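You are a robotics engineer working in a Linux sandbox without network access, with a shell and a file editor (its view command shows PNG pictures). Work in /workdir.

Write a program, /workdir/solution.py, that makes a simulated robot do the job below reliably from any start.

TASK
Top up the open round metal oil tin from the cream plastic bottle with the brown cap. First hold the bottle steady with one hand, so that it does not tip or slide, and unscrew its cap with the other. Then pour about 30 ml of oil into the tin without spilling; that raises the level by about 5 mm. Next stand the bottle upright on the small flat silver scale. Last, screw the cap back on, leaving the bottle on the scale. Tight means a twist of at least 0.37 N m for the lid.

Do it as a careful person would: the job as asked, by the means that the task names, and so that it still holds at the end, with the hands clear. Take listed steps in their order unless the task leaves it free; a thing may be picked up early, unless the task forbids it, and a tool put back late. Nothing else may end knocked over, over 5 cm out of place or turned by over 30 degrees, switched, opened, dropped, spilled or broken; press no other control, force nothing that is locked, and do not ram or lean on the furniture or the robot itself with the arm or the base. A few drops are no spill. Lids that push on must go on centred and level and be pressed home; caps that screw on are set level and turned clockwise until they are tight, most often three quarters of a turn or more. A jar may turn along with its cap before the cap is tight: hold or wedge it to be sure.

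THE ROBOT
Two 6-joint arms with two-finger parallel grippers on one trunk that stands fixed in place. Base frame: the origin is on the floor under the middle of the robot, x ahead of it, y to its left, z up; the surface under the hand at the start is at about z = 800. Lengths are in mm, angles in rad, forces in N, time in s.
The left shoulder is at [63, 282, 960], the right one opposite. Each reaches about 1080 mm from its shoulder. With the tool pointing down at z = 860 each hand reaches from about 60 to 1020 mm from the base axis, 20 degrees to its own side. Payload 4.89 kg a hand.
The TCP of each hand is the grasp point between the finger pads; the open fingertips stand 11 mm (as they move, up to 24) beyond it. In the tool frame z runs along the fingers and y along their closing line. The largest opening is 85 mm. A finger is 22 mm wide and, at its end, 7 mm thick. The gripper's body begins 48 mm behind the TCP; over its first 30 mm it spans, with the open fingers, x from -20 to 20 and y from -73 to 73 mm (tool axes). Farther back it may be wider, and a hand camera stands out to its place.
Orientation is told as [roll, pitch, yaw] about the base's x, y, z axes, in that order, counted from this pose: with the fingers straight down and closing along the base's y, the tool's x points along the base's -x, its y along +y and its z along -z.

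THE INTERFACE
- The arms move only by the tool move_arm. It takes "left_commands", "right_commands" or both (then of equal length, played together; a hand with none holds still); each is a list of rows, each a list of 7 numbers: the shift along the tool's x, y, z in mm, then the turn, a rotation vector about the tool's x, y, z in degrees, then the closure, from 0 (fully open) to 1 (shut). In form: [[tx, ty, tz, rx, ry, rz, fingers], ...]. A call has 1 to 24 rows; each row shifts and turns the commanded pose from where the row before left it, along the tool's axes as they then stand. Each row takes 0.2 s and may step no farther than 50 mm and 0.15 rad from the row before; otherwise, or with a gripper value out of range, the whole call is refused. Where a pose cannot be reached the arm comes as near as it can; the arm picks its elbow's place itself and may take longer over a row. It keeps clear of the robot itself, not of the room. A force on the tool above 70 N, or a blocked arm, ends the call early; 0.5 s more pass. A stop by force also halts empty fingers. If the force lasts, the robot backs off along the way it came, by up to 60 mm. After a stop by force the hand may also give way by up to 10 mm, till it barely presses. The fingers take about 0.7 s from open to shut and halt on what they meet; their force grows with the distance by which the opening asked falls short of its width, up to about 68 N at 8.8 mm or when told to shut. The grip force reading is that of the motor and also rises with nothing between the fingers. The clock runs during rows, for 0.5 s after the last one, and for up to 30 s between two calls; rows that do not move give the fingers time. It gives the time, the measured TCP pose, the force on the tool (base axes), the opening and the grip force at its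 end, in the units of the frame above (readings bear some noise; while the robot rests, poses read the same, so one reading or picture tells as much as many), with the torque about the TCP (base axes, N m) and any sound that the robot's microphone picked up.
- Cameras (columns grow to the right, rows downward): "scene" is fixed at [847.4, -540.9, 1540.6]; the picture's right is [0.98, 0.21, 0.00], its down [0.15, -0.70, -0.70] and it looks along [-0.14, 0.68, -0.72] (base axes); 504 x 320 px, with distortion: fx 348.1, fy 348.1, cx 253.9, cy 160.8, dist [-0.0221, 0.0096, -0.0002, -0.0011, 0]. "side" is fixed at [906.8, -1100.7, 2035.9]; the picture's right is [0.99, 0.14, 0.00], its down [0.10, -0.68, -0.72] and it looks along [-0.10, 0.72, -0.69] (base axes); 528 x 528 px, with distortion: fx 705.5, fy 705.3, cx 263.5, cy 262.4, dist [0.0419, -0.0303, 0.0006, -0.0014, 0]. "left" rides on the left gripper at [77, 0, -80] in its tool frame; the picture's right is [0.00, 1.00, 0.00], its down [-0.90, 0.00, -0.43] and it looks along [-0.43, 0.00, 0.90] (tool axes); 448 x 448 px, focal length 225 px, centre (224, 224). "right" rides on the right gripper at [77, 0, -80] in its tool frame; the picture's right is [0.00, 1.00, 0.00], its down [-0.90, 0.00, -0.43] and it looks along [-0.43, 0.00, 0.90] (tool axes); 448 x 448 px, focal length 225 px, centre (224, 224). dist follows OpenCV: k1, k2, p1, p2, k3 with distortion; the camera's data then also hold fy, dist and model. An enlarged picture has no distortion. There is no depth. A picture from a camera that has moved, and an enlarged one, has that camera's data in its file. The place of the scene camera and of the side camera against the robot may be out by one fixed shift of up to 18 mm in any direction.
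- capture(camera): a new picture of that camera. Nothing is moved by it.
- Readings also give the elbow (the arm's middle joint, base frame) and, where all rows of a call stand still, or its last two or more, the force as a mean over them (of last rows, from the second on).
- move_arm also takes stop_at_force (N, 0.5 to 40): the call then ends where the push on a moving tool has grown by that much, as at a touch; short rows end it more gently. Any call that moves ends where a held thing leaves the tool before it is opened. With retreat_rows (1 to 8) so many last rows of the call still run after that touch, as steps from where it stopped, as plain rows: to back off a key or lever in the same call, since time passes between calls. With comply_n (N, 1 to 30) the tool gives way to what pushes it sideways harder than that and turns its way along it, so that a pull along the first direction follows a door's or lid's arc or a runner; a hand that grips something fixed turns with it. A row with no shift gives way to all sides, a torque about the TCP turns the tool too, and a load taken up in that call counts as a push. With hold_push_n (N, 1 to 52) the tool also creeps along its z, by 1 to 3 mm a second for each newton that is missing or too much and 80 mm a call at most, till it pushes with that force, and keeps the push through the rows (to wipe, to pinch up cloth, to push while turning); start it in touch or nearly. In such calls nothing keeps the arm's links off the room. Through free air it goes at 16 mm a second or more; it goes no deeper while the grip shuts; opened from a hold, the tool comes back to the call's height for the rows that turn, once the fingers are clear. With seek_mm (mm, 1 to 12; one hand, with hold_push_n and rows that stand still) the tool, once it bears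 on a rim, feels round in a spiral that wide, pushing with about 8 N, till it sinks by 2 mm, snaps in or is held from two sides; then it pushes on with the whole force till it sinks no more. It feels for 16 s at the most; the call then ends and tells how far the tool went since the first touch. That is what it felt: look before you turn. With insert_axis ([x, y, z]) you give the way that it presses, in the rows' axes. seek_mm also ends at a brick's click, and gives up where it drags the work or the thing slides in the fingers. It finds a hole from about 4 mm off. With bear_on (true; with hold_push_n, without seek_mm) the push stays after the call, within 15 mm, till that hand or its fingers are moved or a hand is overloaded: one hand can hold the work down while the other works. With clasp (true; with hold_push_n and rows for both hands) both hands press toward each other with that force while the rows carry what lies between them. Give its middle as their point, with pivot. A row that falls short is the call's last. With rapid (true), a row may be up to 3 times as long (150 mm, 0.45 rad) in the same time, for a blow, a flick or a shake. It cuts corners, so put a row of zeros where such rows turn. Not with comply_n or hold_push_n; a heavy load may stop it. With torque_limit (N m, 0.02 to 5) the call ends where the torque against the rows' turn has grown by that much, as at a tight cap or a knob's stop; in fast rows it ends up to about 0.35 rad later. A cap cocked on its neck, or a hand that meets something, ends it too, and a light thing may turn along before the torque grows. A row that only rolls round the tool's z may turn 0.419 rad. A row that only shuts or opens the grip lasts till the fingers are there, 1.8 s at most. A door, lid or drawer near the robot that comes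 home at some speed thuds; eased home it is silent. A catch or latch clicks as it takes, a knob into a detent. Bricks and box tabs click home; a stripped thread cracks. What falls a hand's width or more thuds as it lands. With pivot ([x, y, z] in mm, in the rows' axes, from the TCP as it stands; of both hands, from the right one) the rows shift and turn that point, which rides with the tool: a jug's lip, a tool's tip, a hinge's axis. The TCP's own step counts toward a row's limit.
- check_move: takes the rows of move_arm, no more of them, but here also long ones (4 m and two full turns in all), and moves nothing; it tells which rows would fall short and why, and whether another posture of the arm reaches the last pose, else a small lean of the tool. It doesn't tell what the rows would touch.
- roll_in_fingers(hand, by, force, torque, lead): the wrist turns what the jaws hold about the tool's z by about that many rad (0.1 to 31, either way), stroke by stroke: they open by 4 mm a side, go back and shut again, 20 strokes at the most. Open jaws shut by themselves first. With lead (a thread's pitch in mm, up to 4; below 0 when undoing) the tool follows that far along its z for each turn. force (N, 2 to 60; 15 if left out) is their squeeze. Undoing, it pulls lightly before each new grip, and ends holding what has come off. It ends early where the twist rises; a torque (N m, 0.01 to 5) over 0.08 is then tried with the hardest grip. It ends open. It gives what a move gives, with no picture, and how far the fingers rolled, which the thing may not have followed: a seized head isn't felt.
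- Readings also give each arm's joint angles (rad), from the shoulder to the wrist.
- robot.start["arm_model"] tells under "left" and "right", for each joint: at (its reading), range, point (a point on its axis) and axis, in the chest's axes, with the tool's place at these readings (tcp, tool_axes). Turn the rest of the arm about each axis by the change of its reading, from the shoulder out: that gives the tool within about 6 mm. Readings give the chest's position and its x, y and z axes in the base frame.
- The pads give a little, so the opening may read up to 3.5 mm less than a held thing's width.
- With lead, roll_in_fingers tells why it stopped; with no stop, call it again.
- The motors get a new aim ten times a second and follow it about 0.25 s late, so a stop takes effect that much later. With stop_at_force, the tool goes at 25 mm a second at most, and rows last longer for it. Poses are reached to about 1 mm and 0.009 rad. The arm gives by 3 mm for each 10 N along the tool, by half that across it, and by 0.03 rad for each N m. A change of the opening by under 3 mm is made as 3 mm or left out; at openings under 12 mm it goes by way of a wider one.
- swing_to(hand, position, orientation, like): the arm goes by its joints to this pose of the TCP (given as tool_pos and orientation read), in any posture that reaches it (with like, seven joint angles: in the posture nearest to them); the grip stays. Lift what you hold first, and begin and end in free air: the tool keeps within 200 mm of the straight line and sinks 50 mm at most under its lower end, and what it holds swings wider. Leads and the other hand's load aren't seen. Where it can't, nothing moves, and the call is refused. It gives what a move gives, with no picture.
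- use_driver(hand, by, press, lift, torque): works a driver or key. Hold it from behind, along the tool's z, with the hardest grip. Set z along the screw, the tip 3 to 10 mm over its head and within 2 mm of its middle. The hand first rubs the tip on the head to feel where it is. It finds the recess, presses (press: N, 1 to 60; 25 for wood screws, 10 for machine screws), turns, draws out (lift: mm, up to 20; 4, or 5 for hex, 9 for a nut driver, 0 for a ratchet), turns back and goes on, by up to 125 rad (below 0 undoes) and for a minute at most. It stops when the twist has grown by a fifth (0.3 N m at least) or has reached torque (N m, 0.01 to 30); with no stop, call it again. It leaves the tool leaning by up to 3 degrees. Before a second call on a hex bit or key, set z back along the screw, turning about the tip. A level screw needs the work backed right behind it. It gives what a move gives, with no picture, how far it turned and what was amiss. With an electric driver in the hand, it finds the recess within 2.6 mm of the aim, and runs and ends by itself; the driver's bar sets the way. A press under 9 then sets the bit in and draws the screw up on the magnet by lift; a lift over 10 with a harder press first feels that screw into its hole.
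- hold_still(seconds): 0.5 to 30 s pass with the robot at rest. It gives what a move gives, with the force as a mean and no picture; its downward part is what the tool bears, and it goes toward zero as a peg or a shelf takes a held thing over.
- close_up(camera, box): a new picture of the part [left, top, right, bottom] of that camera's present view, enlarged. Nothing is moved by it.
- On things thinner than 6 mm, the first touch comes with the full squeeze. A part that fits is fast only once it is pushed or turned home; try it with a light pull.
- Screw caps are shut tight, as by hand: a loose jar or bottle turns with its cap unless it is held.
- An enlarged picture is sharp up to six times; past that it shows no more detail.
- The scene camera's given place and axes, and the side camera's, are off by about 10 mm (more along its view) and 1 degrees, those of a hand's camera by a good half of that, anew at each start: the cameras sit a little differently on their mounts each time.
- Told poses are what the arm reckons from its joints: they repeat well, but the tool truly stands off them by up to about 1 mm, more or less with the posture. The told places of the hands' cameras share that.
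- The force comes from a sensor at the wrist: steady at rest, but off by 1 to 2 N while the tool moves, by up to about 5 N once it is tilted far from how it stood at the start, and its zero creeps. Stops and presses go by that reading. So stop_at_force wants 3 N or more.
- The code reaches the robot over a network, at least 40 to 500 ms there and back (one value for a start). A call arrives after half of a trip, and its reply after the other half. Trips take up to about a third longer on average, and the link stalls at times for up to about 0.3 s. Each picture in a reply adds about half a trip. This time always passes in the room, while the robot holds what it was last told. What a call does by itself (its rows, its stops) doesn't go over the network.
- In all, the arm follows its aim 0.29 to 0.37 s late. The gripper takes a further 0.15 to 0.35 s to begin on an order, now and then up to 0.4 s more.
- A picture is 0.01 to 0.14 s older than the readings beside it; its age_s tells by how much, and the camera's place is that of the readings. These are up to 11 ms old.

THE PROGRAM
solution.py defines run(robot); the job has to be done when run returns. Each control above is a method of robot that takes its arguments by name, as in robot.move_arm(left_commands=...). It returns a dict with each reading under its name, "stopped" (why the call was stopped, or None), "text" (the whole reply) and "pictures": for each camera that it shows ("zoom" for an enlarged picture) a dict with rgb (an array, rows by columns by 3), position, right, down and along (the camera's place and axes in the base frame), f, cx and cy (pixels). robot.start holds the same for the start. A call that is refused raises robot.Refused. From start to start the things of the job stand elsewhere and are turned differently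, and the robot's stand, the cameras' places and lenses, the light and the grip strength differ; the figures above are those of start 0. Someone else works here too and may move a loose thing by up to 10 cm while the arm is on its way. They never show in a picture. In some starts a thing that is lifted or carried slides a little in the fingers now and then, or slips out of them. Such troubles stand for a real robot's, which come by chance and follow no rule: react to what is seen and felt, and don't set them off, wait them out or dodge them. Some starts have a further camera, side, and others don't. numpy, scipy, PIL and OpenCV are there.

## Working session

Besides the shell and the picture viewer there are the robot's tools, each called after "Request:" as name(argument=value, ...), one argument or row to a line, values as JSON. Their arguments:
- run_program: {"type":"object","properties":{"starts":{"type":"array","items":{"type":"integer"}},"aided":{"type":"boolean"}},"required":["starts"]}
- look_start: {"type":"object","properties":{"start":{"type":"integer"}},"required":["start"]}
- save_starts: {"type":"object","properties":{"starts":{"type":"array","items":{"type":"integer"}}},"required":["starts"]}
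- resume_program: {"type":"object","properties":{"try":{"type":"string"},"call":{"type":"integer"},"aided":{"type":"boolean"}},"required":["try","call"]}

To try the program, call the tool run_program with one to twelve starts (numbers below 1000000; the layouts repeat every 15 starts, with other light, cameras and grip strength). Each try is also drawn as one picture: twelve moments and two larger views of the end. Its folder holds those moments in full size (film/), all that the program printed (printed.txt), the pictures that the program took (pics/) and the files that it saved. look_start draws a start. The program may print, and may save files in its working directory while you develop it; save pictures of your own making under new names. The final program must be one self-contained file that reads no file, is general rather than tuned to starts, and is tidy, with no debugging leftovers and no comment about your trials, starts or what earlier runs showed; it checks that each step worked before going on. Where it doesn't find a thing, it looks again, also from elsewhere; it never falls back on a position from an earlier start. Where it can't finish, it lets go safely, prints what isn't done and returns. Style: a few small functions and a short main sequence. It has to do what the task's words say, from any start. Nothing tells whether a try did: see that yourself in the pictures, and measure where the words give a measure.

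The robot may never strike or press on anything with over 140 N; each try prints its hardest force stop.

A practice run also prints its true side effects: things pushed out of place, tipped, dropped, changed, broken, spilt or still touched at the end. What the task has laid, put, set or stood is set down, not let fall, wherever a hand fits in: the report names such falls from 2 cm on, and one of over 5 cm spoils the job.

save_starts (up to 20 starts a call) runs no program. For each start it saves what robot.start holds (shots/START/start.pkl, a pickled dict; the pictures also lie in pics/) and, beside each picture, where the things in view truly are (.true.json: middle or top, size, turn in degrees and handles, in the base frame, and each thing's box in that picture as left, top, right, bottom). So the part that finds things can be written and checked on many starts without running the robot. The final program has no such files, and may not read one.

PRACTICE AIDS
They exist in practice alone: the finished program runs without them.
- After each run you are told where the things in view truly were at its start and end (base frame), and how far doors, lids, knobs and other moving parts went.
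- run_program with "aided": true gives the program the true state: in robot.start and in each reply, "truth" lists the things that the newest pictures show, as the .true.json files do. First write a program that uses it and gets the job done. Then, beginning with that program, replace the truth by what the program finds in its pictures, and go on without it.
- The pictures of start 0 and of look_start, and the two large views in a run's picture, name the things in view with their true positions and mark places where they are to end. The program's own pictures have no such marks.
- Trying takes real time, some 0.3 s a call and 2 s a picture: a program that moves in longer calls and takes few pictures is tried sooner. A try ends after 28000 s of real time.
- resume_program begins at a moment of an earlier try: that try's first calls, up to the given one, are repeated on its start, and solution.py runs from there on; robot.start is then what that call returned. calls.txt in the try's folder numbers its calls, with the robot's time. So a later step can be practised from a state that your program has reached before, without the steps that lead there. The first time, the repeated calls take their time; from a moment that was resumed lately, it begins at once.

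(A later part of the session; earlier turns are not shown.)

View /workdir/my/a.png

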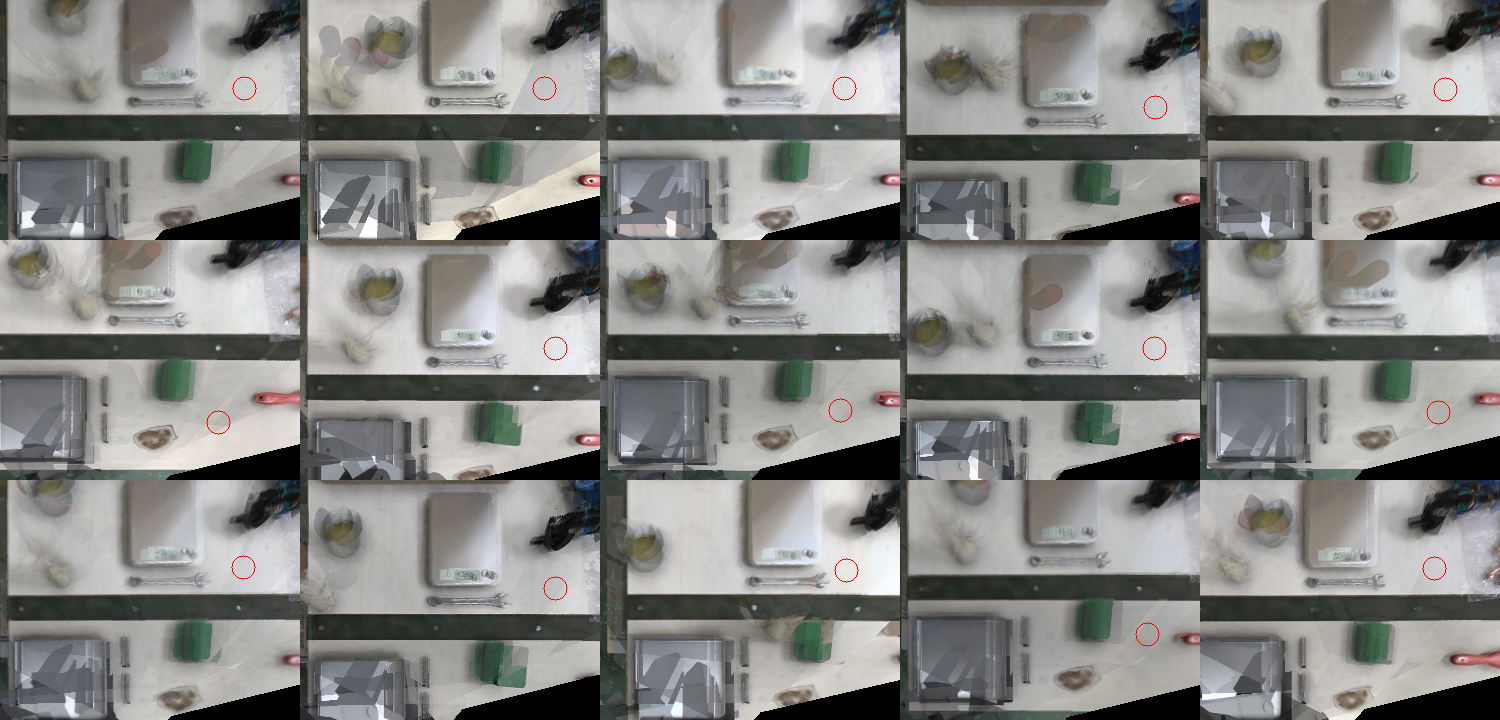

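```bash
cd /workdir; ls; wc -l src/main.py; sed -n 1,330p src/main.py
```

```text
build.py
dev
fm.py
kin.py
ld.py
mm.py
mont.py
my
pics
plot.py
resume.py
runs
shots
solution.py
src
start0
summ.py
survey.py
t1.py
t10.py
t11.py
t12.py
t13.py
t14.py
t15.py
t16.py
t17.py
t18.py
t19.py
t2.py
t20.py
t21.py
t22.py
t23.py
t24.py
t25.py
t26.py
t3.py
t4.py
t5.py
t6.py
t7.py
t8.py
t9.py
988 src/main.py
"""Tops up the oil tin from the bottle, stands the bottle on the scale and screws its cap back on.

The left hand holds and carries the bottle; the right hand works the cap and watches the oil.
All things are found in the hand cameras' pictures. Lengths are in mm and angles in degrees.
The place of a thing is the middle of its foot; that of a cap is the foot of a bottle that it would shut.
"""
from collections import namedtuple

import cv2
import numpy as np
from scipy.optimize import least_squares
from scipy.signal import fftconvolve
from scipy.spatial.transform import Rotation

UP = np.array([0.0, 0.0, 1.0])
TOOL_DOWN = np.diag([-1.0, 1.0, -1.0])
CAMERA_IN_TOOL = np.array([77.0, 0.0, -80.0])
TABLE = 800.0
CELL = 2.5
PLAN = np.mgrid[400:1150:CELL, -450:450:CELL, TABLE:TABLE + 1].T[0].transpose(1, 0, 2)  # places on the bench
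BOTTLE_WIDTH, GRIP_HEIGHT, MOUTH_HEIGHT = 54.0, 83.0, 158.0
CAP_WIDTH, CAP_MIDDLE, CAP_PITCH = 29.5, 153.0, 5.0
CAP_RISE = 4.5  # how much higher a cap sits before it is screwed on
TIN_INSIDE = 44.0
DOSE_ML, TIGHT_NM = 30.0, 0.37
CARRY_HEIGHT, CARRY_STEP = 70.0, 15  # the height of the carried bottle's foot, and the length of a row with a load
HANDY_PLACE = np.array([740.0, 80.0, TABLE])  # both hands reach a bottle held over it
FAR_PLACE = np.array([760.0, 350.0, TABLE])  # a bottle held over it leaves the bench to the right hand
POUR_HEADING = 3
FLIP_HEADING = -112


class Trouble(Exception):
    """A step did not work."""


# ---------------------------------------------------------------- geometry

def turn(axis, degrees):
    return Rotation.from_rotvec(np.multiply(axis, degrees), degrees=True).as_matrix()


def toward(heading):
    return turn(UP, heading)[:, 0]


def bearing(vector):
    return np.degrees(np.arctan2(vector[1], vector[0]))


def tool_axes(heading, lean, camera_on_top):
    """Fingers that lean from straight down toward the heading and close along a level line."""
    return turn(UP, heading) @ turn([0, 1, 0], -lean) @ TOOL_DOWN @ turn(UP, 180 * camera_on_top)


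def rings(*radii_and_heights):
    """Points on level circles about the z axis."""
    angles = np.radians(np.arange(2, 360, 4))
    return np.concatenate([np.c_[r * np.cos(angles), r * np.sin(angles), np.full(90, z)] for r, z in radii_and_heights])


def slab(length, width, corner, height):
    """Points round a level rectangle with rounded corners."""
    circle = rings((corner, height))
    return circle + np.sign(circle) * [length / 2 - corner, width / 2 - corner, 0]


def placed(body, pose):
    """The body's points at a pose: a place and, where it matters, a heading."""
    return body @ turn(UP, pose[3:].sum()).T + pose[:3]


# ---------------------------------------------------------------- what the things look like

def ramp(value, none, full):
    return np.clip((value - none) / (full - none), 0, 1)


def brightness(rgb):
    return np.log(rgb + 20)


def tints(rgb):
    """How much redder than green, and how much greener than blue, each pixel is."""
    red, green, blue = np.moveaxis(np.log(rgb + 8), -1, 0)
    return red - green, green - blue


def cap_brown(rgb):
    return ramp(np.minimum(*tints(rgb)), 0.05, 0.45)


def deep_brown(rgb):
    return ramp(np.minimum(*tints(rgb)), 0.3, 0.45)


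def redness(rgb):
    return ramp(tints(rgb)[0], 0.05, 0.3)


def oil_olive(rgb):
    red, yellow = tints(rgb)
    return ramp(yellow - 2 * np.abs(red), 0.1, 0.3)


def display_mint(rgb):
    red, yellow = tints(rgb)
    return ramp(red, -0.04, -0.09) * ramp(red, -0.35, -0.25) * ramp(yellow, -0.08, -0.02) * ramp(rgb[..., 1], 70, 110)


# body: points whose hull is the outline; edges: the image that shows that outline, to so many mm;
# colour: what shows on the top face, and on what share of it; headings: the ways it may be turned;
# cover: points whose hull hides a part of the outline.
Thing = namedtuple("Thing", "name body edges sharpness colour share headings cover", defaults=(None,) * 4)
BOTTLE = Thing("bottle", rings((14, 161), (15, 160), (15, 141), (14.3, 140)), redness, 0.6, cap_brown, 0.9)
COLLAR = Thing("bottle's collar", rings((14.3, 142), (15, 141), (14.3, 140)), redness, 0.6,
               redness, 0.08, cover=rings((13, 143), (13.5, 160)))
CAP = Thing("cap", rings((14, 16), (15, 15), (15, 0)), redness, 0.8, deep_brown, 0.3)
CAP_ON_SIDE = CAP._replace(body=(CAP.body - 8 * UP) @ turn([0, 1, 0], 90).T + 15 * UP)
TIN = Thing("tin", rings((44.5, 40)), brightness, 2.0, oil_olive, 0.15)
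SCALE = Thing("scale", slab(220, 166, 18, 18), brightness, 5.0, display_mint, 0.015, range(-90, 90, 5))


# ---------------------------------------------------------------- vision

class View:
    """A picture with its camera's place, corrected for the camera's mount and colour cast."""

    def __init__(self, picture, mount, white=1.0):
        told = np.c_[picture["right"], picture["down"], picture["along"]]
        self.rgb = (picture["rgb"] / white).astype(np.float32)
        self.place = picture["position"] + told @ mount[:3]
        self.axes = told @ turn(mount[3:], 1)
        self.f, self.centre = picture["f"], np.array([picture["cx"], picture["cy"]]) - 0.5

    def project(self, points):
        local = (points - self.place) @ self.axes
        return self.centre + self.f * local[..., :2] / np.maximum(local[..., 2:], 1.0)

    def colours(self, points):
        return sample(self.rgb, self.project(points))


def sample(image, pixels):
    """The image's values at a table of pixels; NaN outside it."""
    return cv2.remap(image, pixels.astype(np.float32), None, cv2.INTER_LINEAR, borderValue=(np.nan,) * 3)


def find_edges(image, pixels, normals, reach):
    """The strongest edge along each pixel's normal, and its strength. A grey image has to fall there."""
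    steps = np.linspace(-reach, reach, 41)
    lines = pixels[:, None] + steps[:, None] * normals[:, None]
    half = max(0.7, reach / 16) * normals[:, None]
    fall = np.nan_to_num(sample(image, lines - half) - sample(image, lines + half))
    strength = (np.linalg.norm(fall, axis=2) if fall.ndim == 3 else np.maximum(fall, 0)) + 1e-6
    best = np.argmax(strength * (1 - 0.6 * (steps / reach) ** 2), axis=1)
    weights = strength ** 3 * (np.abs(steps - steps[best, None]) <= max(1.0, reach / 12))
    return pixels + (weights @ steps / weights.sum(1))[:, None] * normals, strength.max(1)


def outline(pixels, count=72):
    """Evenly spaced points on the hull of the pixels, as blends of them, and the normals there."""
    hull = cv2.convexHull(pixels.astype(np.float32), returnPoints=False)[:, 0]
    hull = np.r_[hull, hull[0]]
    sides = np.diff(pixels[hull], axis=0)
    ends = np.r_[0, np.cumsum(np.linalg.norm(sides, axis=1))]
    at = np.interp((np.arange(count) + 0.5) / count * ends[-1], ends, np.arange(len(ends)))
    side, part = at.astype(int), at[:, None] % 1
    points = np.eye(len(pixels))
    normals = sides[side][:, ::-1] * [1, -1]
    return (1 - part) * points[hull[side]] + part * points[hull[side + 1]], normals / np.hypot(*normals.T)[:, None]


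def fit_outline(view, thing, pose):
    """Moves the thing till its outline lies on edges. Gives its pose and the share of the outline that fits."""
    image = thing.edges(view.rgb)
    scale = view.f / np.linalg.norm(placed(thing.body, pose).mean(0) - view.place)

    def pixels(points, step=0):
        return view.project(placed(points, pose + step))

    for reach in np.maximum(2.0, scale * np.geomspace(12, thing.sharpness, 6)):
        blend, normals = outline(pixels(thing.body))
        points = blend @ thing.body
        if thing.cover is not None:
            cover = cv2.convexHull(pixels(thing.cover).astype(np.float32))
            seen = [cv2.pointPolygonTest(cover, tuple(pixel), False) < 0 for pixel in pixels(points)]
            points, normals = points[seen], normals[seen]
        if len(points) < 20:
            return pose, 0.0
        edges, strength = find_edges(image, pixels(points), normals, reach)
        weights = np.minimum(1, strength / max(0.15, np.percentile(strength, 60)))

        def misses(step):
            return ((pixels(points, step) - edges) * normals).sum(1)

        pose = pose + least_squares(lambda step: np.r_[weights * misses(step), 0.02 * step], 0 * pose,
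                                    loss="cauchy", f_scale=reach / 6).x
    return pose, np.mean((np.abs(misses(0)) < reach / 3) & (weights > 0.15))


def edge_directions(image, faint):
    """Each pixel's edge as a complex number whose angle is twice its direction; edges over faint count as 1."""
    slope = np.nan_to_num(np.atleast_3d(cv2.Sobel(image, -1, 1, 0) + 1j * cv2.Sobel(image, -1, 0, 1)))
    return (slope ** 2).sum(2) / ((np.abs(slope) ** 2).sum(2) + faint ** 2)


def from_above(views, height):
    """Each view as a plan of the bench at a height over it, and the edges in those plans."""
    plans = [view.colours(PLAN + height * UP) for view in views]
    return plans, np.array([edge_directions(cv2.GaussianBlur(brightness(plan), (0, 0), 1.5), 0.2) for plan in plans])


def bare_place(views):
    """The barest place on that part of the bench where the right hand can turn every way."""
    plans, edges = from_above(views, 0)
    seen = np.isfinite(plans).all(3)
    busy = cv2.GaussianBlur((np.abs(edges).sum(0) + 0.05) / (seen.sum(0) + 0.05), (0, 0), 30 / CELL)
    handy = np.linalg.norm(PLAN - [680, -200, TABLE], axis=2) < 150
    return PLAN[handy][busy[handy].argmin()]


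def spot(views, thing):
    """The likeliest poses on the bench of a thing's top face, from its edges and colour as seen from above."""
    plans, edges = from_above(views, thing.body[:, 2].max())
    colour = np.mean([np.nan_to_num(thing.colour(plan)) for plan in plans], axis=0)
    size = int(np.hypot(*thing.body[:, :2].T).max() / CELL) + 3
    headings, scores = thing.headings or [0], []
    for heading in headings:
        corners = (thing.body[:90] @ turn(UP, heading).T)[:, 1::-1] / CELL + size
        face = cv2.fillConvexPoly(np.zeros((2 * size + 1,) * 2, np.float32), np.int32(16 * corners), 1, shift=4)
        border = edge_directions(face, 2)
        scores.append(fftconvolve(edges.mean(0), border.conj() / np.abs(border).sum(), "same").real
                      * ramp(fftconvolve(colour, face / face.sum(), "same"), 0, thing.share))
    scores = np.array(scores)
    for _ in range(3):
        k, i, j = np.unravel_index(scores.argmax(), scores.shape)
        note("   spot", thing.name, PLAN[i, j], headings[k], round(scores.max(), 3))  # DEV
        if scores[k, i, j] > 0.03:
            yield np.r_[PLAN[i, j], headings[k]] if thing.headings else PLAN[i, j]
        scores[:, np.linalg.norm(PLAN - PLAN[i, j], axis=2) < size * CELL / 2] = 0


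def pad_edges():
    """Points on the silhouettes of the open finger pads in the tool frame, each with its edge's run and outside."""
    edges = [((11, 43.5, 8), (11, 47.5, 8), (0, 0, 1), 8),
             ((5, 42.6, 11), (-5, 42.6, 11), (0, -1, 0), 8),
             ((-11, 42.6, 4), (-11, 42.6, -22), (0, -1, 0), 14)]
    one = np.array([(point, np.subtract(end, start), outside)
                    for start, end, outside, count in edges for point in np.linspace(start, end, count)])
    return np.concatenate([one, one * [1, -1, 1]]).transpose(1, 0, 2)


def calibrate(pictures, place, axes):
    """A hand camera's mount error, from where it shows its own fingers, and its colour cast."""
    brightest = np.max([picture["rgb"] for picture in pictures], axis=0).astype(np.float32)
    dark = -brightness(brightest.mean(2))
    points, runs, outsides = pad_edges() @ axes.T
    points += place
    told = View(pictures[-1], np.zeros(6))
    normals = (told.project(points + 0.01 * runs) - told.project(points))[:, ::-1] * [1, -1]
    outward = np.sign(((told.project(points + outsides) - told.project(points)) * normals).sum(1))
    normals *= (outward / np.hypot(*normals.T))[:, None]
    shifts = np.mgrid[-20:21:1.5, -20:21:1.5, -20:21:1.5].reshape(3, -1).T
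    pixels = told.project(points - (shifts @ told.axes.T)[:, None])
    contrast = np.clip(sample(dark, pixels - 2.5 * normals) - sample(dark, pixels + 2.5 * normals), -1, 0.5)
    mount = np.r_[shifts[np.nanargmax(contrast.mean(1))], 0, 0, 0]
    for reach in (5, 3, 2):
        edges, _ = find_edges(dark, View(pictures[-1], mount).project(points), normals, reach)
        mount = least_squares(lambda m: np.r_[((View(pictures[-1], m).project(points) - edges) * normals).sum(1),
                                              m[3:] * [3, 3, 1]], mount, loss="soft_l1", f_scale=0.3).x
    light = brightest[brightest.mean(2) > np.median(brightest)]
    return mount, np.median(light / light.mean(1, keepdims=True), axis=0)


def oil_depth(view, tin):
    """How far under the rim the oil stands: where the tin's far wall darkens."""
    depths = np.arange(4, 39, 0.05)
    wall = TIN_INSIDE * np.array([toward(bearing(tin - view.place) + side) for side in range(-45, 46)])
    red = brightness(view.colours(tin + wall + (40 - depths)[:, None, None] * UP))[..., 0]
    fall = np.maximum(np.median(np.nan_to_num(red[:-20] - red[20:]), axis=1), 0)
    weights = fall ** 3 * (np.abs(depths[10:-10] - depths[10 + fall.argmax()]) < 1.2)
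    return weights @ depths[10:-10] / (weights.sum() + 1e-9)


# ---------------------------------------------------------------- the arms

class Arm:
    """One arm with its gripper and its camera."""

    def __init__(self, robot, hand):
        self.robot, self.hand = robot, hand
        self.mount, self.white, self.closure = np.zeros(6), 1.0, 0.0
        self.read(robot.start)

    def read(self, reply):
        self.place, angles, self.force, self.torque, self.width = (
            np.array(reply[f"{self.hand}_{key}"]) for key in ("tool_pos", "orientation", "wrist_force", "torque", "width"))
        self.force = np.array(reply.get(f"{self.hand}_mean force", self.force))
        self.axes = Rotation.from_euler("xyz", angles).as_matrix() @ TOOL_DOWN
        self.time, self.picture = reply["time"], None
        trace(self, reply)  # DEV
        return reply["stopped"]

    def rows(self, poses, step, degrees):
        rows, place, axes = [], self.place, self.axes
        for new_place, new_axes in poses:
            spin = Rotation.from_matrix(axes.T @ new_axes).as_rotvec(degrees=True)
            count = int(max(np.linalg.norm(new_place - place) / step, np.linalg.norm(spin) / degrees) + 0.999) or 1
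            rows += [np.r_[(new_place - place) @ axes @ turn(spin, k / count) / count, spin / count, self.closure].tolist()
                     for k in range(count)]
            place, axes = new_place, new_axes
        return rows

    def move(self, *poses, step=40, degrees=7.5, **limits):
        """Goes through poses (place, axes); tells whether one of the limits ended the move."""
        rows = self.rows(poses, step, degrees)
        for first in range(0, len(rows), 24):
            stopped = self.read(self.robot.move_arm(**{f"{self.hand}_commands": rows[first:first + 24]}, **limits))
            if stopped and (not limits or "left the tool" in stopped):
                raise Trouble(stopped)
            if stopped:
                return True
        if np.linalg.norm(self.place - poses[-1][0]) > 10:
            raise Trouble(f"the {self.hand} hand does not reach its aim")
        return False

    def swing(self, place, axes, posture):
        angles = Rotation.from_matrix(axes @ TOOL_DOWN).as_euler("xyz").tolist()
        if self.read(self.robot.swing_to(hand=self.hand, position=place.tolist(), orientation=angles, like=posture)):
```

```bash
cd /workdir; sed -n 331,680p src/main.py
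```

```text
            raise Trouble(f"the {self.hand} arm was stopped in its swing")

    def raised(self, height):
        """The present pose, taken up to the height if it lies lower."""
        return self.place + max(0, height - self.place[2]) * UP, self.axes

    def shift(self, by, **options):
        return self.move((self.place + by, self.axes), **options)

    def lower(self, depth):
        """Goes down gently till the hand or its load touches something."""
        if not self.shift(-depth * UP, step=2, stop_at_force=3):
            raise Trouble(f"the {self.hand} hand met nothing under it")

    def rest(self, rows=3):
        self.move(*[(self.place, self.axes)] * rows)

    def open_to(self, width):
        self.closure = 1 - width / 85
        self.rest(1)

    def holds(self, width):
        self.rest(1)
        return self.closure == 1 and abs(self.width - width) < 3

    def grip(self, width, name):
        self.open_to(0)
        if abs(self.width - width) > 3:
            raise Trouble(f"the {name} is not between the fingers")

    def reaches(self, pose):
        reply = self.robot.check_move(**{f"{self.hand}_commands": self.rows([pose], 200, 30)})
        return not any("fall short" in key for key in reply)

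    def look(self):
        self.picture = self.robot.capture(camera=self.hand)["pictures"][self.hand]
        return View(self.picture, self.mount, self.white)

    def close_up(self, points):
        """An enlarged view of the points, or None if they are out of sight."""
        pixels = (self.look() if self.picture is None else View(self.picture, self.mount)).project(points)
        middle, half = pixels.mean(0), max(38, 0.75 * np.ptp(pixels, axis=0).max())
        size = self.picture["rgb"].shape[1::-1]
        if np.any(middle < 0) or np.any(middle > size):
            return None
        box = np.r_[np.maximum(middle - half, 0), np.minimum(middle + half, size)].astype(int).tolist()
        return View(self.robot.close_up(camera=self.hand, box=box)["pictures"]["zoom"], self.mount, self.white)


LOOKOUTS = {"left": [((620, 310, 1080), -48, 58), ((560, 150, 1080), 5, 62), ((560, 230, 1090), -22, 45),
                     ((600, 200, 1100), -20, 30)],
            "right": [((640, -280, 1100), 50, 35), ((560, -30, 1130), -5, 35), ((560, -220, 1150), 25, 28),
                      ((540, -160, 1100), 0, 0)]}
CAMERA_ON_TOP_POSTURE = [-0.4, 0.3, 0.0, 1.6, -0.8, -0.6, -1.0]


def lookout(arm, number):
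    place, heading, lean = LOOKOUTS[arm.hand][number]
    return np.array(place, float), tool_axes(heading, lean, arm.hand == "left")


def measure(arm, thing, guess):
    """The thing's pose from a close-up round the guess, or None if it isn't there."""
    view = arm.close_up(placed(thing.body, guess))
    if view is None:
        return None
    pose, share = fit_outline(view, thing, guess)
    show(arm, view, thing, guess, pose, share)  # DEV
    return pose if share > 0.5 and np.all(np.abs(pose - guess)[:3] < [35, 35, 14]) else None


def locate(arms, thing, guesses):
    """The thing's pose from the first camera that shows it near one of the guesses, or None."""
    poses = (measure(arm, thing, guess) for guess in guesses for arm in arms)
    return next((pose for pose in poses if pose is not None), None)


def around(place):
    """The place and others in two rings about it."""
    return [place + radius * toward(heading) for radius, step in ((0, 360), (22, 60), (44, 30)) for heading in range(0, 360, step)]


def search(arms, thing, views=()):
    """The thing's pose from the views at hand, or else from new ones taken from one lookout after another."""
    views = list(views) or [arm.look() for arm in arms]
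    for number in range(5):
        pose = locate(arms, thing, spot(views, thing))
        if pose is not None:
            return pose
        if number < 4:
            for arm in arms:
                arm.move(arm.raised(TABLE + 280), lookout(arm, number))
            views = views[-2:] + [arm.look() for arm in arms]
    raise Trouble(f"the {thing.name} was not found")


class Job:
    """The two arms and how things stand."""

    def __init__(self, robot):
        self.robot = robot
        self.left, self.right = Arm(robot, "left"), Arm(robot, "right")
        self.bottle = self.tin = self.scale = None
        self.bare = None  # a free place on the bench
        self.top = BOTTLE  # what the bottle is known by: its cap or, once open, its collar
        self.lifted = False
        self.slid = np.zeros(3)  # how far the bottle's neck has slid, in the left tool frame
        self.cap_in_hand = None  # the held cap's place in the right tool frame
        self.first_depth = None  # of the oil under the tin's rim


# ---------------------------------------------------------------- the bottle

def side_heading(foot):
    """The heading from which the left hand takes a bottle that stands there."""
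    return bearing(foot - [60, 420, 0])


def bottle_hold(foot, back=0, rise=0):
    heading = side_heading(foot)
    return foot + (GRIP_HEIGHT + rise) * UP - back * toward(heading), tool_axes(heading, 80, True)


def held_foot(job):
    """The place of the upright bottle in the left hand."""
    return job.left.place + job.left.axes @ job.slid - GRIP_HEIGHT * UP if job.lifted else job.bottle


def close_in(job):
    """Brings the open left hand round the bottle, looking on the way. Tells whether the bottle stayed in place."""
    for back, rise in ((130, 130), (85, 30), (45, 5), (0, 0)):
        job.left.move(bottle_hold(job.bottle, back, rise))
        seen = measure(job.left, job.top, job.bottle)
        if seen is None or np.linalg.norm(seen - job.bottle) > (8 if back < 50 else 25):
            return False
        job.bottle = seen
    job.left.move(bottle_hold(job.bottle))
    return True


def release_bottle(job):
    left = job.left
    left.open_to(85)
    job.lifted, job.slid = False, np.zeros(3)
    if left.place[2] < TABLE + 200:
        back = -toward(bearing(left.axes[:, 2]))
        left.move((left.place + 70 * back + 25 * UP, left.axes), (left.place + 110 * back + 130 * UP, left.axes))


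def follow_slide(job):
    """Sees how the lifted bottle sits in the fingers. If it has slid too far, takes a new hold of it."""
    left = job.left
    rolled = left.axes @ tool_axes(bearing(left.axes[:, 2]), 80, True).T
    collar = COLLAR._replace(body=COLLAR.body @ rolled.T, cover=COLLAR.cover @ rolled.T)
    foot = left.place - GRIP_HEIGHT * rolled[:, 2]
    seen = locate((left,), collar, [foot + left.axes @ job.slid - down * rolled[:, 2] for down in (0, 12, 24, 36)])
    if seen is not None:
        job.slid = (seen - foot) @ left.axes
    note("SLID", round(bottle_roll(left)), job.slid, seen is not None)  # DEV
    if seen is None or np.linalg.norm(job.slid) > 22:
        right_bottle(job)
        clear_right(job, job.bottle)
        set_down(job, job.bottle)
        raise Trouble("the bottle slid in the fingers")


def carry_bottle(job, place, heading=None):
    """Lifts the bottle and carries it to stand over the place."""
    left = job.left
    job.lifted = True
    left.shift((TABLE + CARRY_HEIGHT - held_foot(job)[2]) * UP, step=12)
    if not left.holds(BOTTLE_WIDTH):
        raise Trouble("the bottle left the hand")
    if job.top is COLLAR:
        follow_slide(job)
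    left.move(carry_pose(job, place, heading), step=CARRY_STEP)


def carry_pose(job, place, heading=None):
    axes = tool_axes(side_heading(place) if heading is None else heading, 80, True)
    return np.r_[place[:2], TABLE + CARRY_HEIGHT + GRIP_HEIGHT] - axes @ job.slid, axes


def set_down(job, foot):
    """Lowers the bottle till it stands, lets it settle and takes a new hold of it."""
    left = job.left
    left.move(carry_pose(job, foot), step=CARRY_STEP)
    left.lower(left.place[2] - GRIP_HEIGHT - foot[2] + 15)
    left.open_to(66)
    job.bottle, job.lifted, job.slid = foot, False, np.zeros(3)
    seen = locate((left,), job.top, around(foot)[:7])
    if seen is None or abs(seen[2] - foot[2]) > 6:
        raise Trouble("the bottle does not stand where it was set")
    job.bottle = seen
    left.move(bottle_hold(seen))
    left.grip(BOTTLE_WIDTH, "bottle")


# ---------------------------------------------------------------- the cap

def cap_hold(foot, heading, rise=0):
    axes = tool_axes(heading, 25, False)
    return foot + (CAP_MIDDLE + rise) * UP - 11 * axes[:, 2], axes


def stroke_headings(right, foot):
    """The headings between which the right hand can turn the cap, clear of the left hand; None if out of reach."""
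    first = side_heading(foot) + 45
    for stroke in (60, 45, 30):
        if right.reaches(cap_hold(foot, first + stroke + 3, 45)):
            return first, first + stroke
    return None


def cap_is_on(job):
    view = job.left.close_up(placed(BOTTLE.body, held_foot(job)))
    return np.nanmean(redness(view.colours(held_foot(job) + rings((6, CAP_MIDDLE + 3))[None]))) > 0.5


def grip_cap(right, cap, heading):
    """Takes a new hold of the cap. Gives the twist that the hand read while it was still free."""
    right.open_to(48)
    right.move(cap_hold(cap, heading), step=15)
    free = right.torque[2]
    right.grip(CAP_WIDTH, "cap")
    return free


def twist(arm, foot, angle, degrees=7.5, **limits):
    """Turns the hand about the bottle's axis, following the thread; tells whether a limit stopped it."""
    angles = np.linspace(0, angle, int(abs(angle) / degrees + 0.999) + 1)[1:]
    return arm.move(*[(foot + turn(UP, a) @ (arm.place - foot) + a / 360 * CAP_PITCH * UP, turn(UP, a) @ arm.axes)
                      for a in angles], **limits)


def comes_off(right):
    """Whether the cap follows a light pull."""
    right.rest()
    before = right.force[2]
    right.shift(4 * UP, step=2)
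    right.rest()
    note("   pull", round(right.force[2] - before, 1))  # DEV
    if before - right.force[2] < 2.5 and right.force[2] > -4:
        return True
    right.shift(-4 * UP)
    return False


def loosen(right, cap, first, last):
    """Turns the cap counterclockwise, stroke by stroke, till it comes off in the hand."""
    for _ in range(16):
        grip_cap(right, cap, first)
        twist(right, cap, last - first, degrees=5)
        cap = cap + (last - first) / 360 * CAP_PITCH * UP
        if comes_off(right):
            return
    raise Trouble("the cap did not come off")


def seat_cap(job, heading):
    """Sets the held cap on the neck, feeling round for it. Gives the cap's place."""
    right = job.right
    axes = cap_hold(job.bottle, heading)[1]
    right.move(*[(job.bottle + rise * UP - axes @ job.cap_in_hand, axes) for rise in (45, 26)], step=CARRY_STEP)
    neck = locate((right, job.left), COLLAR, [job.bottle])
    if neck is None:
        raise Trouble("the bottle's neck was not seen")
    home = neck - right.axes @ job.cap_in_hand
    for aside in (0, -6, 6):
        right.move((home + aside * toward(heading) + 26 * UP, right.axes))
        right.lower(35)
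        note("TOUCH", right.place - home)  # DEV
        right.move(*[(right.place, right.axes)] * 2, hold_push_n=5, seek_mm=6, insert_axis=(-UP @ right.axes).tolist())
        note("SEAT", right.place - home)  # DEV
        if right.holds(CAP_WIDTH) and right.place[2] < home[2] + 10:
            job.cap_in_hand, job.top = None, BOTTLE
            return neck + CAP_RISE * UP
    raise Trouble("the cap did not go on the neck")


def turn_home(right, cap, first, last):
    """Turns the cap clockwise, stroke by stroke, till it resists. Gives how far it turned and its place."""
    turned = 0
    while turned < 450:
        grip_cap(right, cap, last)
        resists = twist(right, cap, first - last, degrees=2.5, torque_limit=0.35)
        stroke = last - bearing(right.axes[:, 2])
        turned, cap = turned + stroke, cap - stroke / 360 * CAP_PITCH * UP
        if resists:
            break
    note("TURNED", round(turned))  # DEV
    return turned, cap


def tighten(right, cap, heading):
    """Turns the cap on in small steps and lets it go. Gives the twist that it bore, in N m."""
    free, twists = grip_cap(right, cap, heading), []
    for _ in range(12):
        twist(right, cap, -2)
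        twists.append(right.torque[2])
        if np.mean(twists[-2:]) - free > 1.5 * TIGHT_NM:
            break
    right.open_to(48)
    note("TIGHT", np.array(twists) - right.torque[2], round(free - right.torque[2], 2))  # DEV
    return np.mean(twists[-2:]) - right.torque[2]


def clear_right(job, *places):
    """Takes the right hand to the right of the bottle, the tin and the places. It keeps a cap that it has taken off."""
    right = job.right
    if job.cap_in_hand is None or not right.holds(CAP_WIDTH):
        job.cap_in_hand = None
        right.open_to(48)
    foot = held_foot(job)
    at_bottle = np.linalg.norm(right.place[:2] - foot[:2]) < 60
    x, y = min([foot, job.tin, *places], key=lambda place: place[1])[:2]
    right.move(right.raised((foot[2] if at_bottle else TABLE) + 195),
               (np.array([x - 60, y - 130, TABLE + 205]), tool_axes(50, 33, False)), step=CARRY_STEP)


# ---------------------------------------------------------------- a fallen cap

def study_cap(right, guess):
    """The pose of a loose cap near the guess (with a heading if it lies on its side) and whether its top is up."""
    view = right.close_up(placed(CAP.body, guess))
    if view is None:
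        return None, False
    fits = [fit_outline(view, CAP, guess)]
    fits += [fit_outline(view, CAP_ON_SIDE, np.r_[guess, heading]) for heading in range(0, 180, 30)]
    cap, share = max(fits, key=lambda fit: fit[1])
    show(right, view, CAP if len(cap) == 3 else CAP_ON_SIDE, np.r_[guess, cap[3:]], cap, share)  # DEV
    if share < 0.5 or not -20 < cap[2] - TABLE < 55:
        return None, False
    rim, inside = brightness(view.colours(cap[:3] + rings((13.6, 16), (11.3, 16)).reshape(2, -1, 3))).mean(2)
    note("   lies", np.array([fit[1] for fit in fits]), round(np.nanmedian(rim - inside), 2))  # DEV
    return cap, len(cap) == 3 and np.nanmedian(rim - inside) < 0.15


def bench_hold(place, heading, lean, rise):
    """The right hand's pose at a cap that lies there, with the fingertips so high over the surface."""
    axes = tool_axes(heading, lean, False)
    tips = 23.5 * abs(axes[2, 2]) + 11 * abs(axes[2, 0])
    return np.r_[place[:2] - 11 * axes[:2, 2], place[2] + tips + rise], axes


def find_cap(right):
    """Looks for the cap from one lookout after another, and then from close by."""
    for number in range(4):
        right.move(right.raised(TABLE + 200), lookout(right, number))
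        seen = (study_cap(right, guess)[0] for guess in spot([right.look()], CAP))
```

```bash
cd /workdir; sed -n 681,1100p src/main.py
```

```text
        cap = next((cap for cap in seen if cap is not None), None)
        if cap is not None:
            right.move(*[bench_hold(cap, bearing(cap[:2] - [60, -420]), 25, rise) for rise in (170, 70)])
            cap, top_up = study_cap(right, cap[:3])
        if cap is not None:
            return cap, top_up
    raise Trouble("the cap was not found")


def pick_cap(right, cap, heading):
    """Tries to take the cap off its surface, from the heading where its lie allows; tells whether that worked."""
    heading, leans = (heading, [25]) if len(cap) == 3 else ((cap[3] + 125) % 180 - 125, [0, 25, -25])
    lean = next((lean for lean in leans if right.reaches(bench_hold(cap, heading, lean, 70))), None)
    if lean is None:
        return False
    right.open_to(42)
    right.move(bench_hold(cap, heading, lean, 70), bench_hold(cap, heading, lean, 45))
    right.lower(55)
    right.shift(4 * UP)
    note("PICK", heading, right.place - bench_hold(cap, heading, lean, 0)[0])  # DEV
    if right.place[2] < bench_hold(cap, heading, lean, 11)[0][2]:
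        right.open_to(0)
    if right.holds(CAP_WIDTH):
        return True
    right.open_to(42)
    return False


def lay_cap(right, place, heading, lean):
    """Sets the held cap down on the place and takes the hand up."""
    right.move(right.raised(TABLE + 95), bench_hold(place, heading / 2, 0, 70), bench_hold(place, heading, 0, 70),
               bench_hold(place, heading, lean, 25), step=CARRY_STEP)
    right.lower(35)
    right.open_to(42)
    right.move(right.raised(place[2] + 80), bench_hold(place, heading, 0, 150))


def fetch_cap(job):
    """Picks up a cap that has fallen. One that lies wrong is turned at a bare place, a quarter at a time."""
    right = job.right
    carry_bottle(job, FAR_PLACE)
    for heading in (30, 90, 0, 60, -45, 45, 75, 15):
        cap, top_up = find_cap(right)
        if not pick_cap(right, cap, heading):
            continue
        if top_up:
            job.cap_in_hand = (cap + (8 - CAP_MIDDLE) * UP - right.place) @ right.axes * [1, 0, 1]
            return
        lay_cap(right, job.bare, FLIP_HEADING, -60)
    raise Trouble("the cap could not be picked up")


# ---------------------------------------------------------------- the oil

def pour_pose(job, roll):
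    """The left hand's pose for a roll of the bottle, its mouth low over the tin from 40 degrees on."""
    upright = tool_axes(POUR_HEADING, 80, True)
    axes = upright @ turn(UP, roll)
    along = axes @ upright.T @ UP
    lowest = np.interp(roll, [25, 50], [CARRY_HEIGHT, 28])
    mouth = job.tin + max(97, lowest + MOUTH_HEIGHT * along[2] + BOTTLE_WIDTH / 2 * np.hypot(*along[:2])) * UP
    mouth += np.interp(roll, [0, 40], [62, 12]) * toward(POUR_HEADING + 90)
    return mouth - (MOUTH_HEIGHT - GRIP_HEIGHT) * along - axes @ job.slid, axes


def tin_lookout(right, tin):
    """A pose within reach from which the right camera sees the oil on the tin's far wall."""
    for heading, distance in ((52, 235), (42, 260), (36, 300)):
        axes = tool_axes(heading, 33, False)
        pose = tin + distance * (0.915 * UP - toward(heading)) - axes @ CAMERA_IN_TOOL, axes
        if right.reaches(pose):
            return pose
    raise Trouble("the tin is out of reach")


def come_to_tin(job):
    """Brings the upright bottle beside the tin and the right camera before it."""
    for _ in range(4):
        carry_bottle(job, job.tin + 62 * toward(POUR_HEADING + 90), POUR_HEADING)
        job.right.move(tin_lookout(job.right, job.tin), step=CARRY_STEP)
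        aimed, seen = job.tin, measure(job.right, TIN, job.tin)
        job.tin = search((job.right,), TIN) if seen is None else seen
        if seen is not None and np.linalg.norm(seen - aimed) < 20:
            return
        clear_right(job)
    raise Trouble("the tin did not stay in place")


def oil_poured(job):
    """How many ml the tin has gained since this was first asked."""
    view = job.right.close_up(placed(TIN.body, job.tin))
    seen, share = fit_outline(view, TIN, job.tin)
    if share < 0.4 or np.linalg.norm(seen - job.tin) > 8:
        show(job.right, view, TIN, job.tin, seen, share)  # DEV
        raise Trouble("the tin is no longer in its place")
    depth = oil_depth(view, job.tin)
    job.first_depth = job.first_depth or depth
    return (job.first_depth - depth) * np.pi * TIN_INSIDE ** 2 / 1000


def bottle_roll(left):
    return np.degrees(np.arctan2(-left.axes[2, 1], left.axes[2, 0]))


def tilt(job, roll):
    now = bottle_roll(job.left)
    job.left.move(*[pour_pose(job, on_way) for on_way in np.linspace(now, roll, int(abs(roll - now) / 7) + 2)[1:]])


def right_bottle(job):
    if job.lifted and bottle_roll(job.left) > 3:
        tilt(job, 0)


def start_stream(job):
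    """Tilts the bottle, ever more slowly, till oil runs."""
    roll, before = max(bottle_roll(job.left), 40), oil_poured(job)
    while oil_poured(job) < before + 2:
        if roll > 120:
            raise Trouble("no oil comes out of the bottle")
        follow_slide(job)
        roll += np.interp(roll, [62, 84], [5, 1])
        tilt(job, roll)
    return roll


def trickle(job, roll):
    """Tilts the bottle only as far as keeps a thin stream running, and tilts it back at the dose."""
    poured, rate = oil_poured(job), 2.0
    while poured < DOSE_ML:
        if roll > 120:
            raise Trouble("no more oil comes out of the bottle")
        roll += min(0.5, (DOSE_ML + 3 - poured) / 20) if rate < 1.2 else 0
        before, then = poured, job.left.time
        tilt(job, roll)
        poured = oil_poured(job)
        rate = (poured - before) / (job.left.time - then)
        note("POUR", round(roll, 1), round(poured, 1), round(rate, 1))  # DEV
    tilt(job, roll - 14)
    job.left.rest(10)


# ---------------------------------------------------------------- the steps

def find_things(job):
    left, right = job.left, job.right
    pictures = {arm: [job.robot.start["pictures"][arm.hand]] for arm in (left, right)}
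    for number in range(3):
        for arm in (right, left):
            place, axes = lookout(arm, number)
            if arm is left and number == 0:
                left.swing(place, axes, CAMERA_ON_TOP_POSTURE)
            else:
                arm.move((place, axes))
            arm.look()
            pictures[arm].append(arm.picture)
    views = []
    for arm in (left, right):
        arm.mount, arm.white = calibrate(pictures[arm], arm.place, arm.axes)
        note(arm.hand, "mount", arm.mount, arm.white)  # DEV
        views += [View(picture, arm.mount, arm.white) for picture in pictures[arm][1:]]
    job.bare = bare_place(views)
    job.bottle = search((left, right), BOTTLE, views)
    job.tin = search((left, right), TIN, views)
    job.scale = search((right, left), SCALE, views)


def hold_bottle(job):
    for _ in range(6):
        if job.left.holds(BOTTLE_WIDTH):
            return
        if job.left.closure or not close_in(job):
            last = np.r_[held_foot(job)[:2], TABLE + 9]
            release_bottle(job)
            seen = locate((job.left,), job.top, around(last)) if job.top is COLLAR else None
            job.bottle = search((job.left, job.right), job.top) if seen is None else seen
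        else:
            job.left.open_to(0)
    raise Trouble("the bottle could not be gripped")


def unscrew_cap(job):
    left, right = job.left, job.right
    if job.cap_in_hand is not None or not cap_is_on(job):
        job.top = COLLAR
        return
    if stroke_headings(right, held_foot(job)) is None:
        carry_bottle(job, HANDY_PLACE)
    foot = held_foot(job)
    first, last = stroke_headings(right, foot)
    right.open_to(48)
    right.move(cap_hold(foot, first, 45))
    cap = locate((right, left), BOTTLE, [foot])
    if cap is None:
        raise Trouble("the cap was not seen on the bottle")
    loosen(right, cap, first, last)
    job.top = COLLAR
    right.shift(18 * UP, step=6)
    neck = measure(right, COLLAR, foot)
    neck = cap if neck is None else neck
    job.cap_in_hand = (np.r_[neck[:2], right.place[2] + 11 * right.axes[2, 2] - CAP_MIDDLE] - right.place) @ right.axes * [1, 0, 1]
    note("INHAND", job.cap_in_hand + CAP_MIDDLE * UP @ right.axes)  # DEV
    clear_right(job)
    if cap_is_on(job):
        job.top = BOTTLE
        raise Trouble("the cap is still on the bottle")


def pour_oil(job):
    come_to_tin(job)
    while (poured := oil_poured(job)) < DOSE_ML - 4:
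        trickle(job, start_stream(job))
    note("POURED", round(poured, 1), round(bottle_roll(job.left)) + 14)  # DEV
    right_bottle(job)


def stand_on_scale(job):
    left, right = job.left, job.right
    clear_right(job, job.scale)
    seen = measure(right, SCALE, job.scale)
    job.scale = search((right,), SCALE) if seen is None else seen
    if job.cap_in_hand is None:
        fetch_cap(job)
    pan = np.r_[job.scale[:2], TABLE + 18] + 18 * toward(job.scale[3])
    clear_right(job, pan)
    spots = (pan - short * toward(side_heading(pan)) for short in (8, 18, 28, 38))
    foot = next((foot for foot in spots if left.reaches(bottle_hold(foot, -5, 50)) and stroke_headings(right, foot)), None)
    if foot is None:
        raise Trouble("the scale is out of reach")
    carry_bottle(job, foot)
    seen = measure(right, SCALE, job.scale)
    if seen is None or np.linalg.norm(seen[:2] - job.scale[:2]) > 15:
        carry_bottle(job, foot - 200 * toward(side_heading(foot)))
        raise Trouble("the scale is no longer in its place")
    set_down(job, foot)


def screw_cap_on(job):
    right = job.right
    unscrew_cap(job)
    if job.cap_in_hand is None:
        stand_on_scale(job)
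    first, last = stroke_headings(right, job.bottle)
    turned, cap = turn_home(right, seat_cap(job, last), first, last)
    if not 180 < turned < 450:
        raise Trouble("the cap does not run true on its thread")
    if tighten(right, cap, last) < 1.1 * TIGHT_NM:
        raise Trouble("the cap did not get tight")


def let_go(job):
    clear_right(job)
    job.right.move(lookout(job.right, 0))
    release_bottle(job)
    seen = locate((job.left, job.right), BOTTLE, [job.bottle])
    if seen is None or np.linalg.norm(seen - job.bottle) > 8:
        raise Trouble("the bottle is not where it was left")


def put_cap_down(job):
    if job.cap_in_hand is not None:
        job.left.move(lookout(job.left, 0))
        lay_cap(job.right, job.bare, 20, 25)


def put_bottle_back(job):
    right_bottle(job)
    if job.lifted and job.left.holds(BOTTLE_WIDTH):
        set_down(job, job.bottle)


def give_up(job):
    """Sets down what the hands hold and takes them clear."""
    for action in (put_bottle_back, clear_right, release_bottle, put_cap_down):
        try:
            action(job)
        except (Trouble, job.robot.Refused) as trouble:
            print(f"While letting go: {trouble}.")


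def carry_out(job, step):
    """Does a step. After a trouble it rights the bottle, makes sure of its hold and tries again."""
    for attempt in range(5):
        try:
            if attempt:
                right_bottle(job)
                clear_right(job)
                hold_bottle(job)
            snapshot(job, step)  # DEV
            return step(job)
        except Trouble as trouble:
            note("AGAIN", trouble)  # DEV
            print(f"In {step.__name__}: {trouble}.")
    raise Trouble(f"{step.__name__} did not work")


def run(robot):
    job = Job(robot)
    to_do = [hold_bottle, unscrew_cap, pour_oil, stand_on_scale, screw_cap_on, let_go]
    try:
        find_things(job)
        while to_do:
            carry_out(job, to_do[0])
            to_do.pop(0)
    except (Trouble, robot.Refused) as trouble:
        note("TROUBLE", trouble)  # DEV
        print(f"Stopped: {trouble}. Not done: {', '.join(step.__name__ for step in to_do)}.")
        give_up(job)
```

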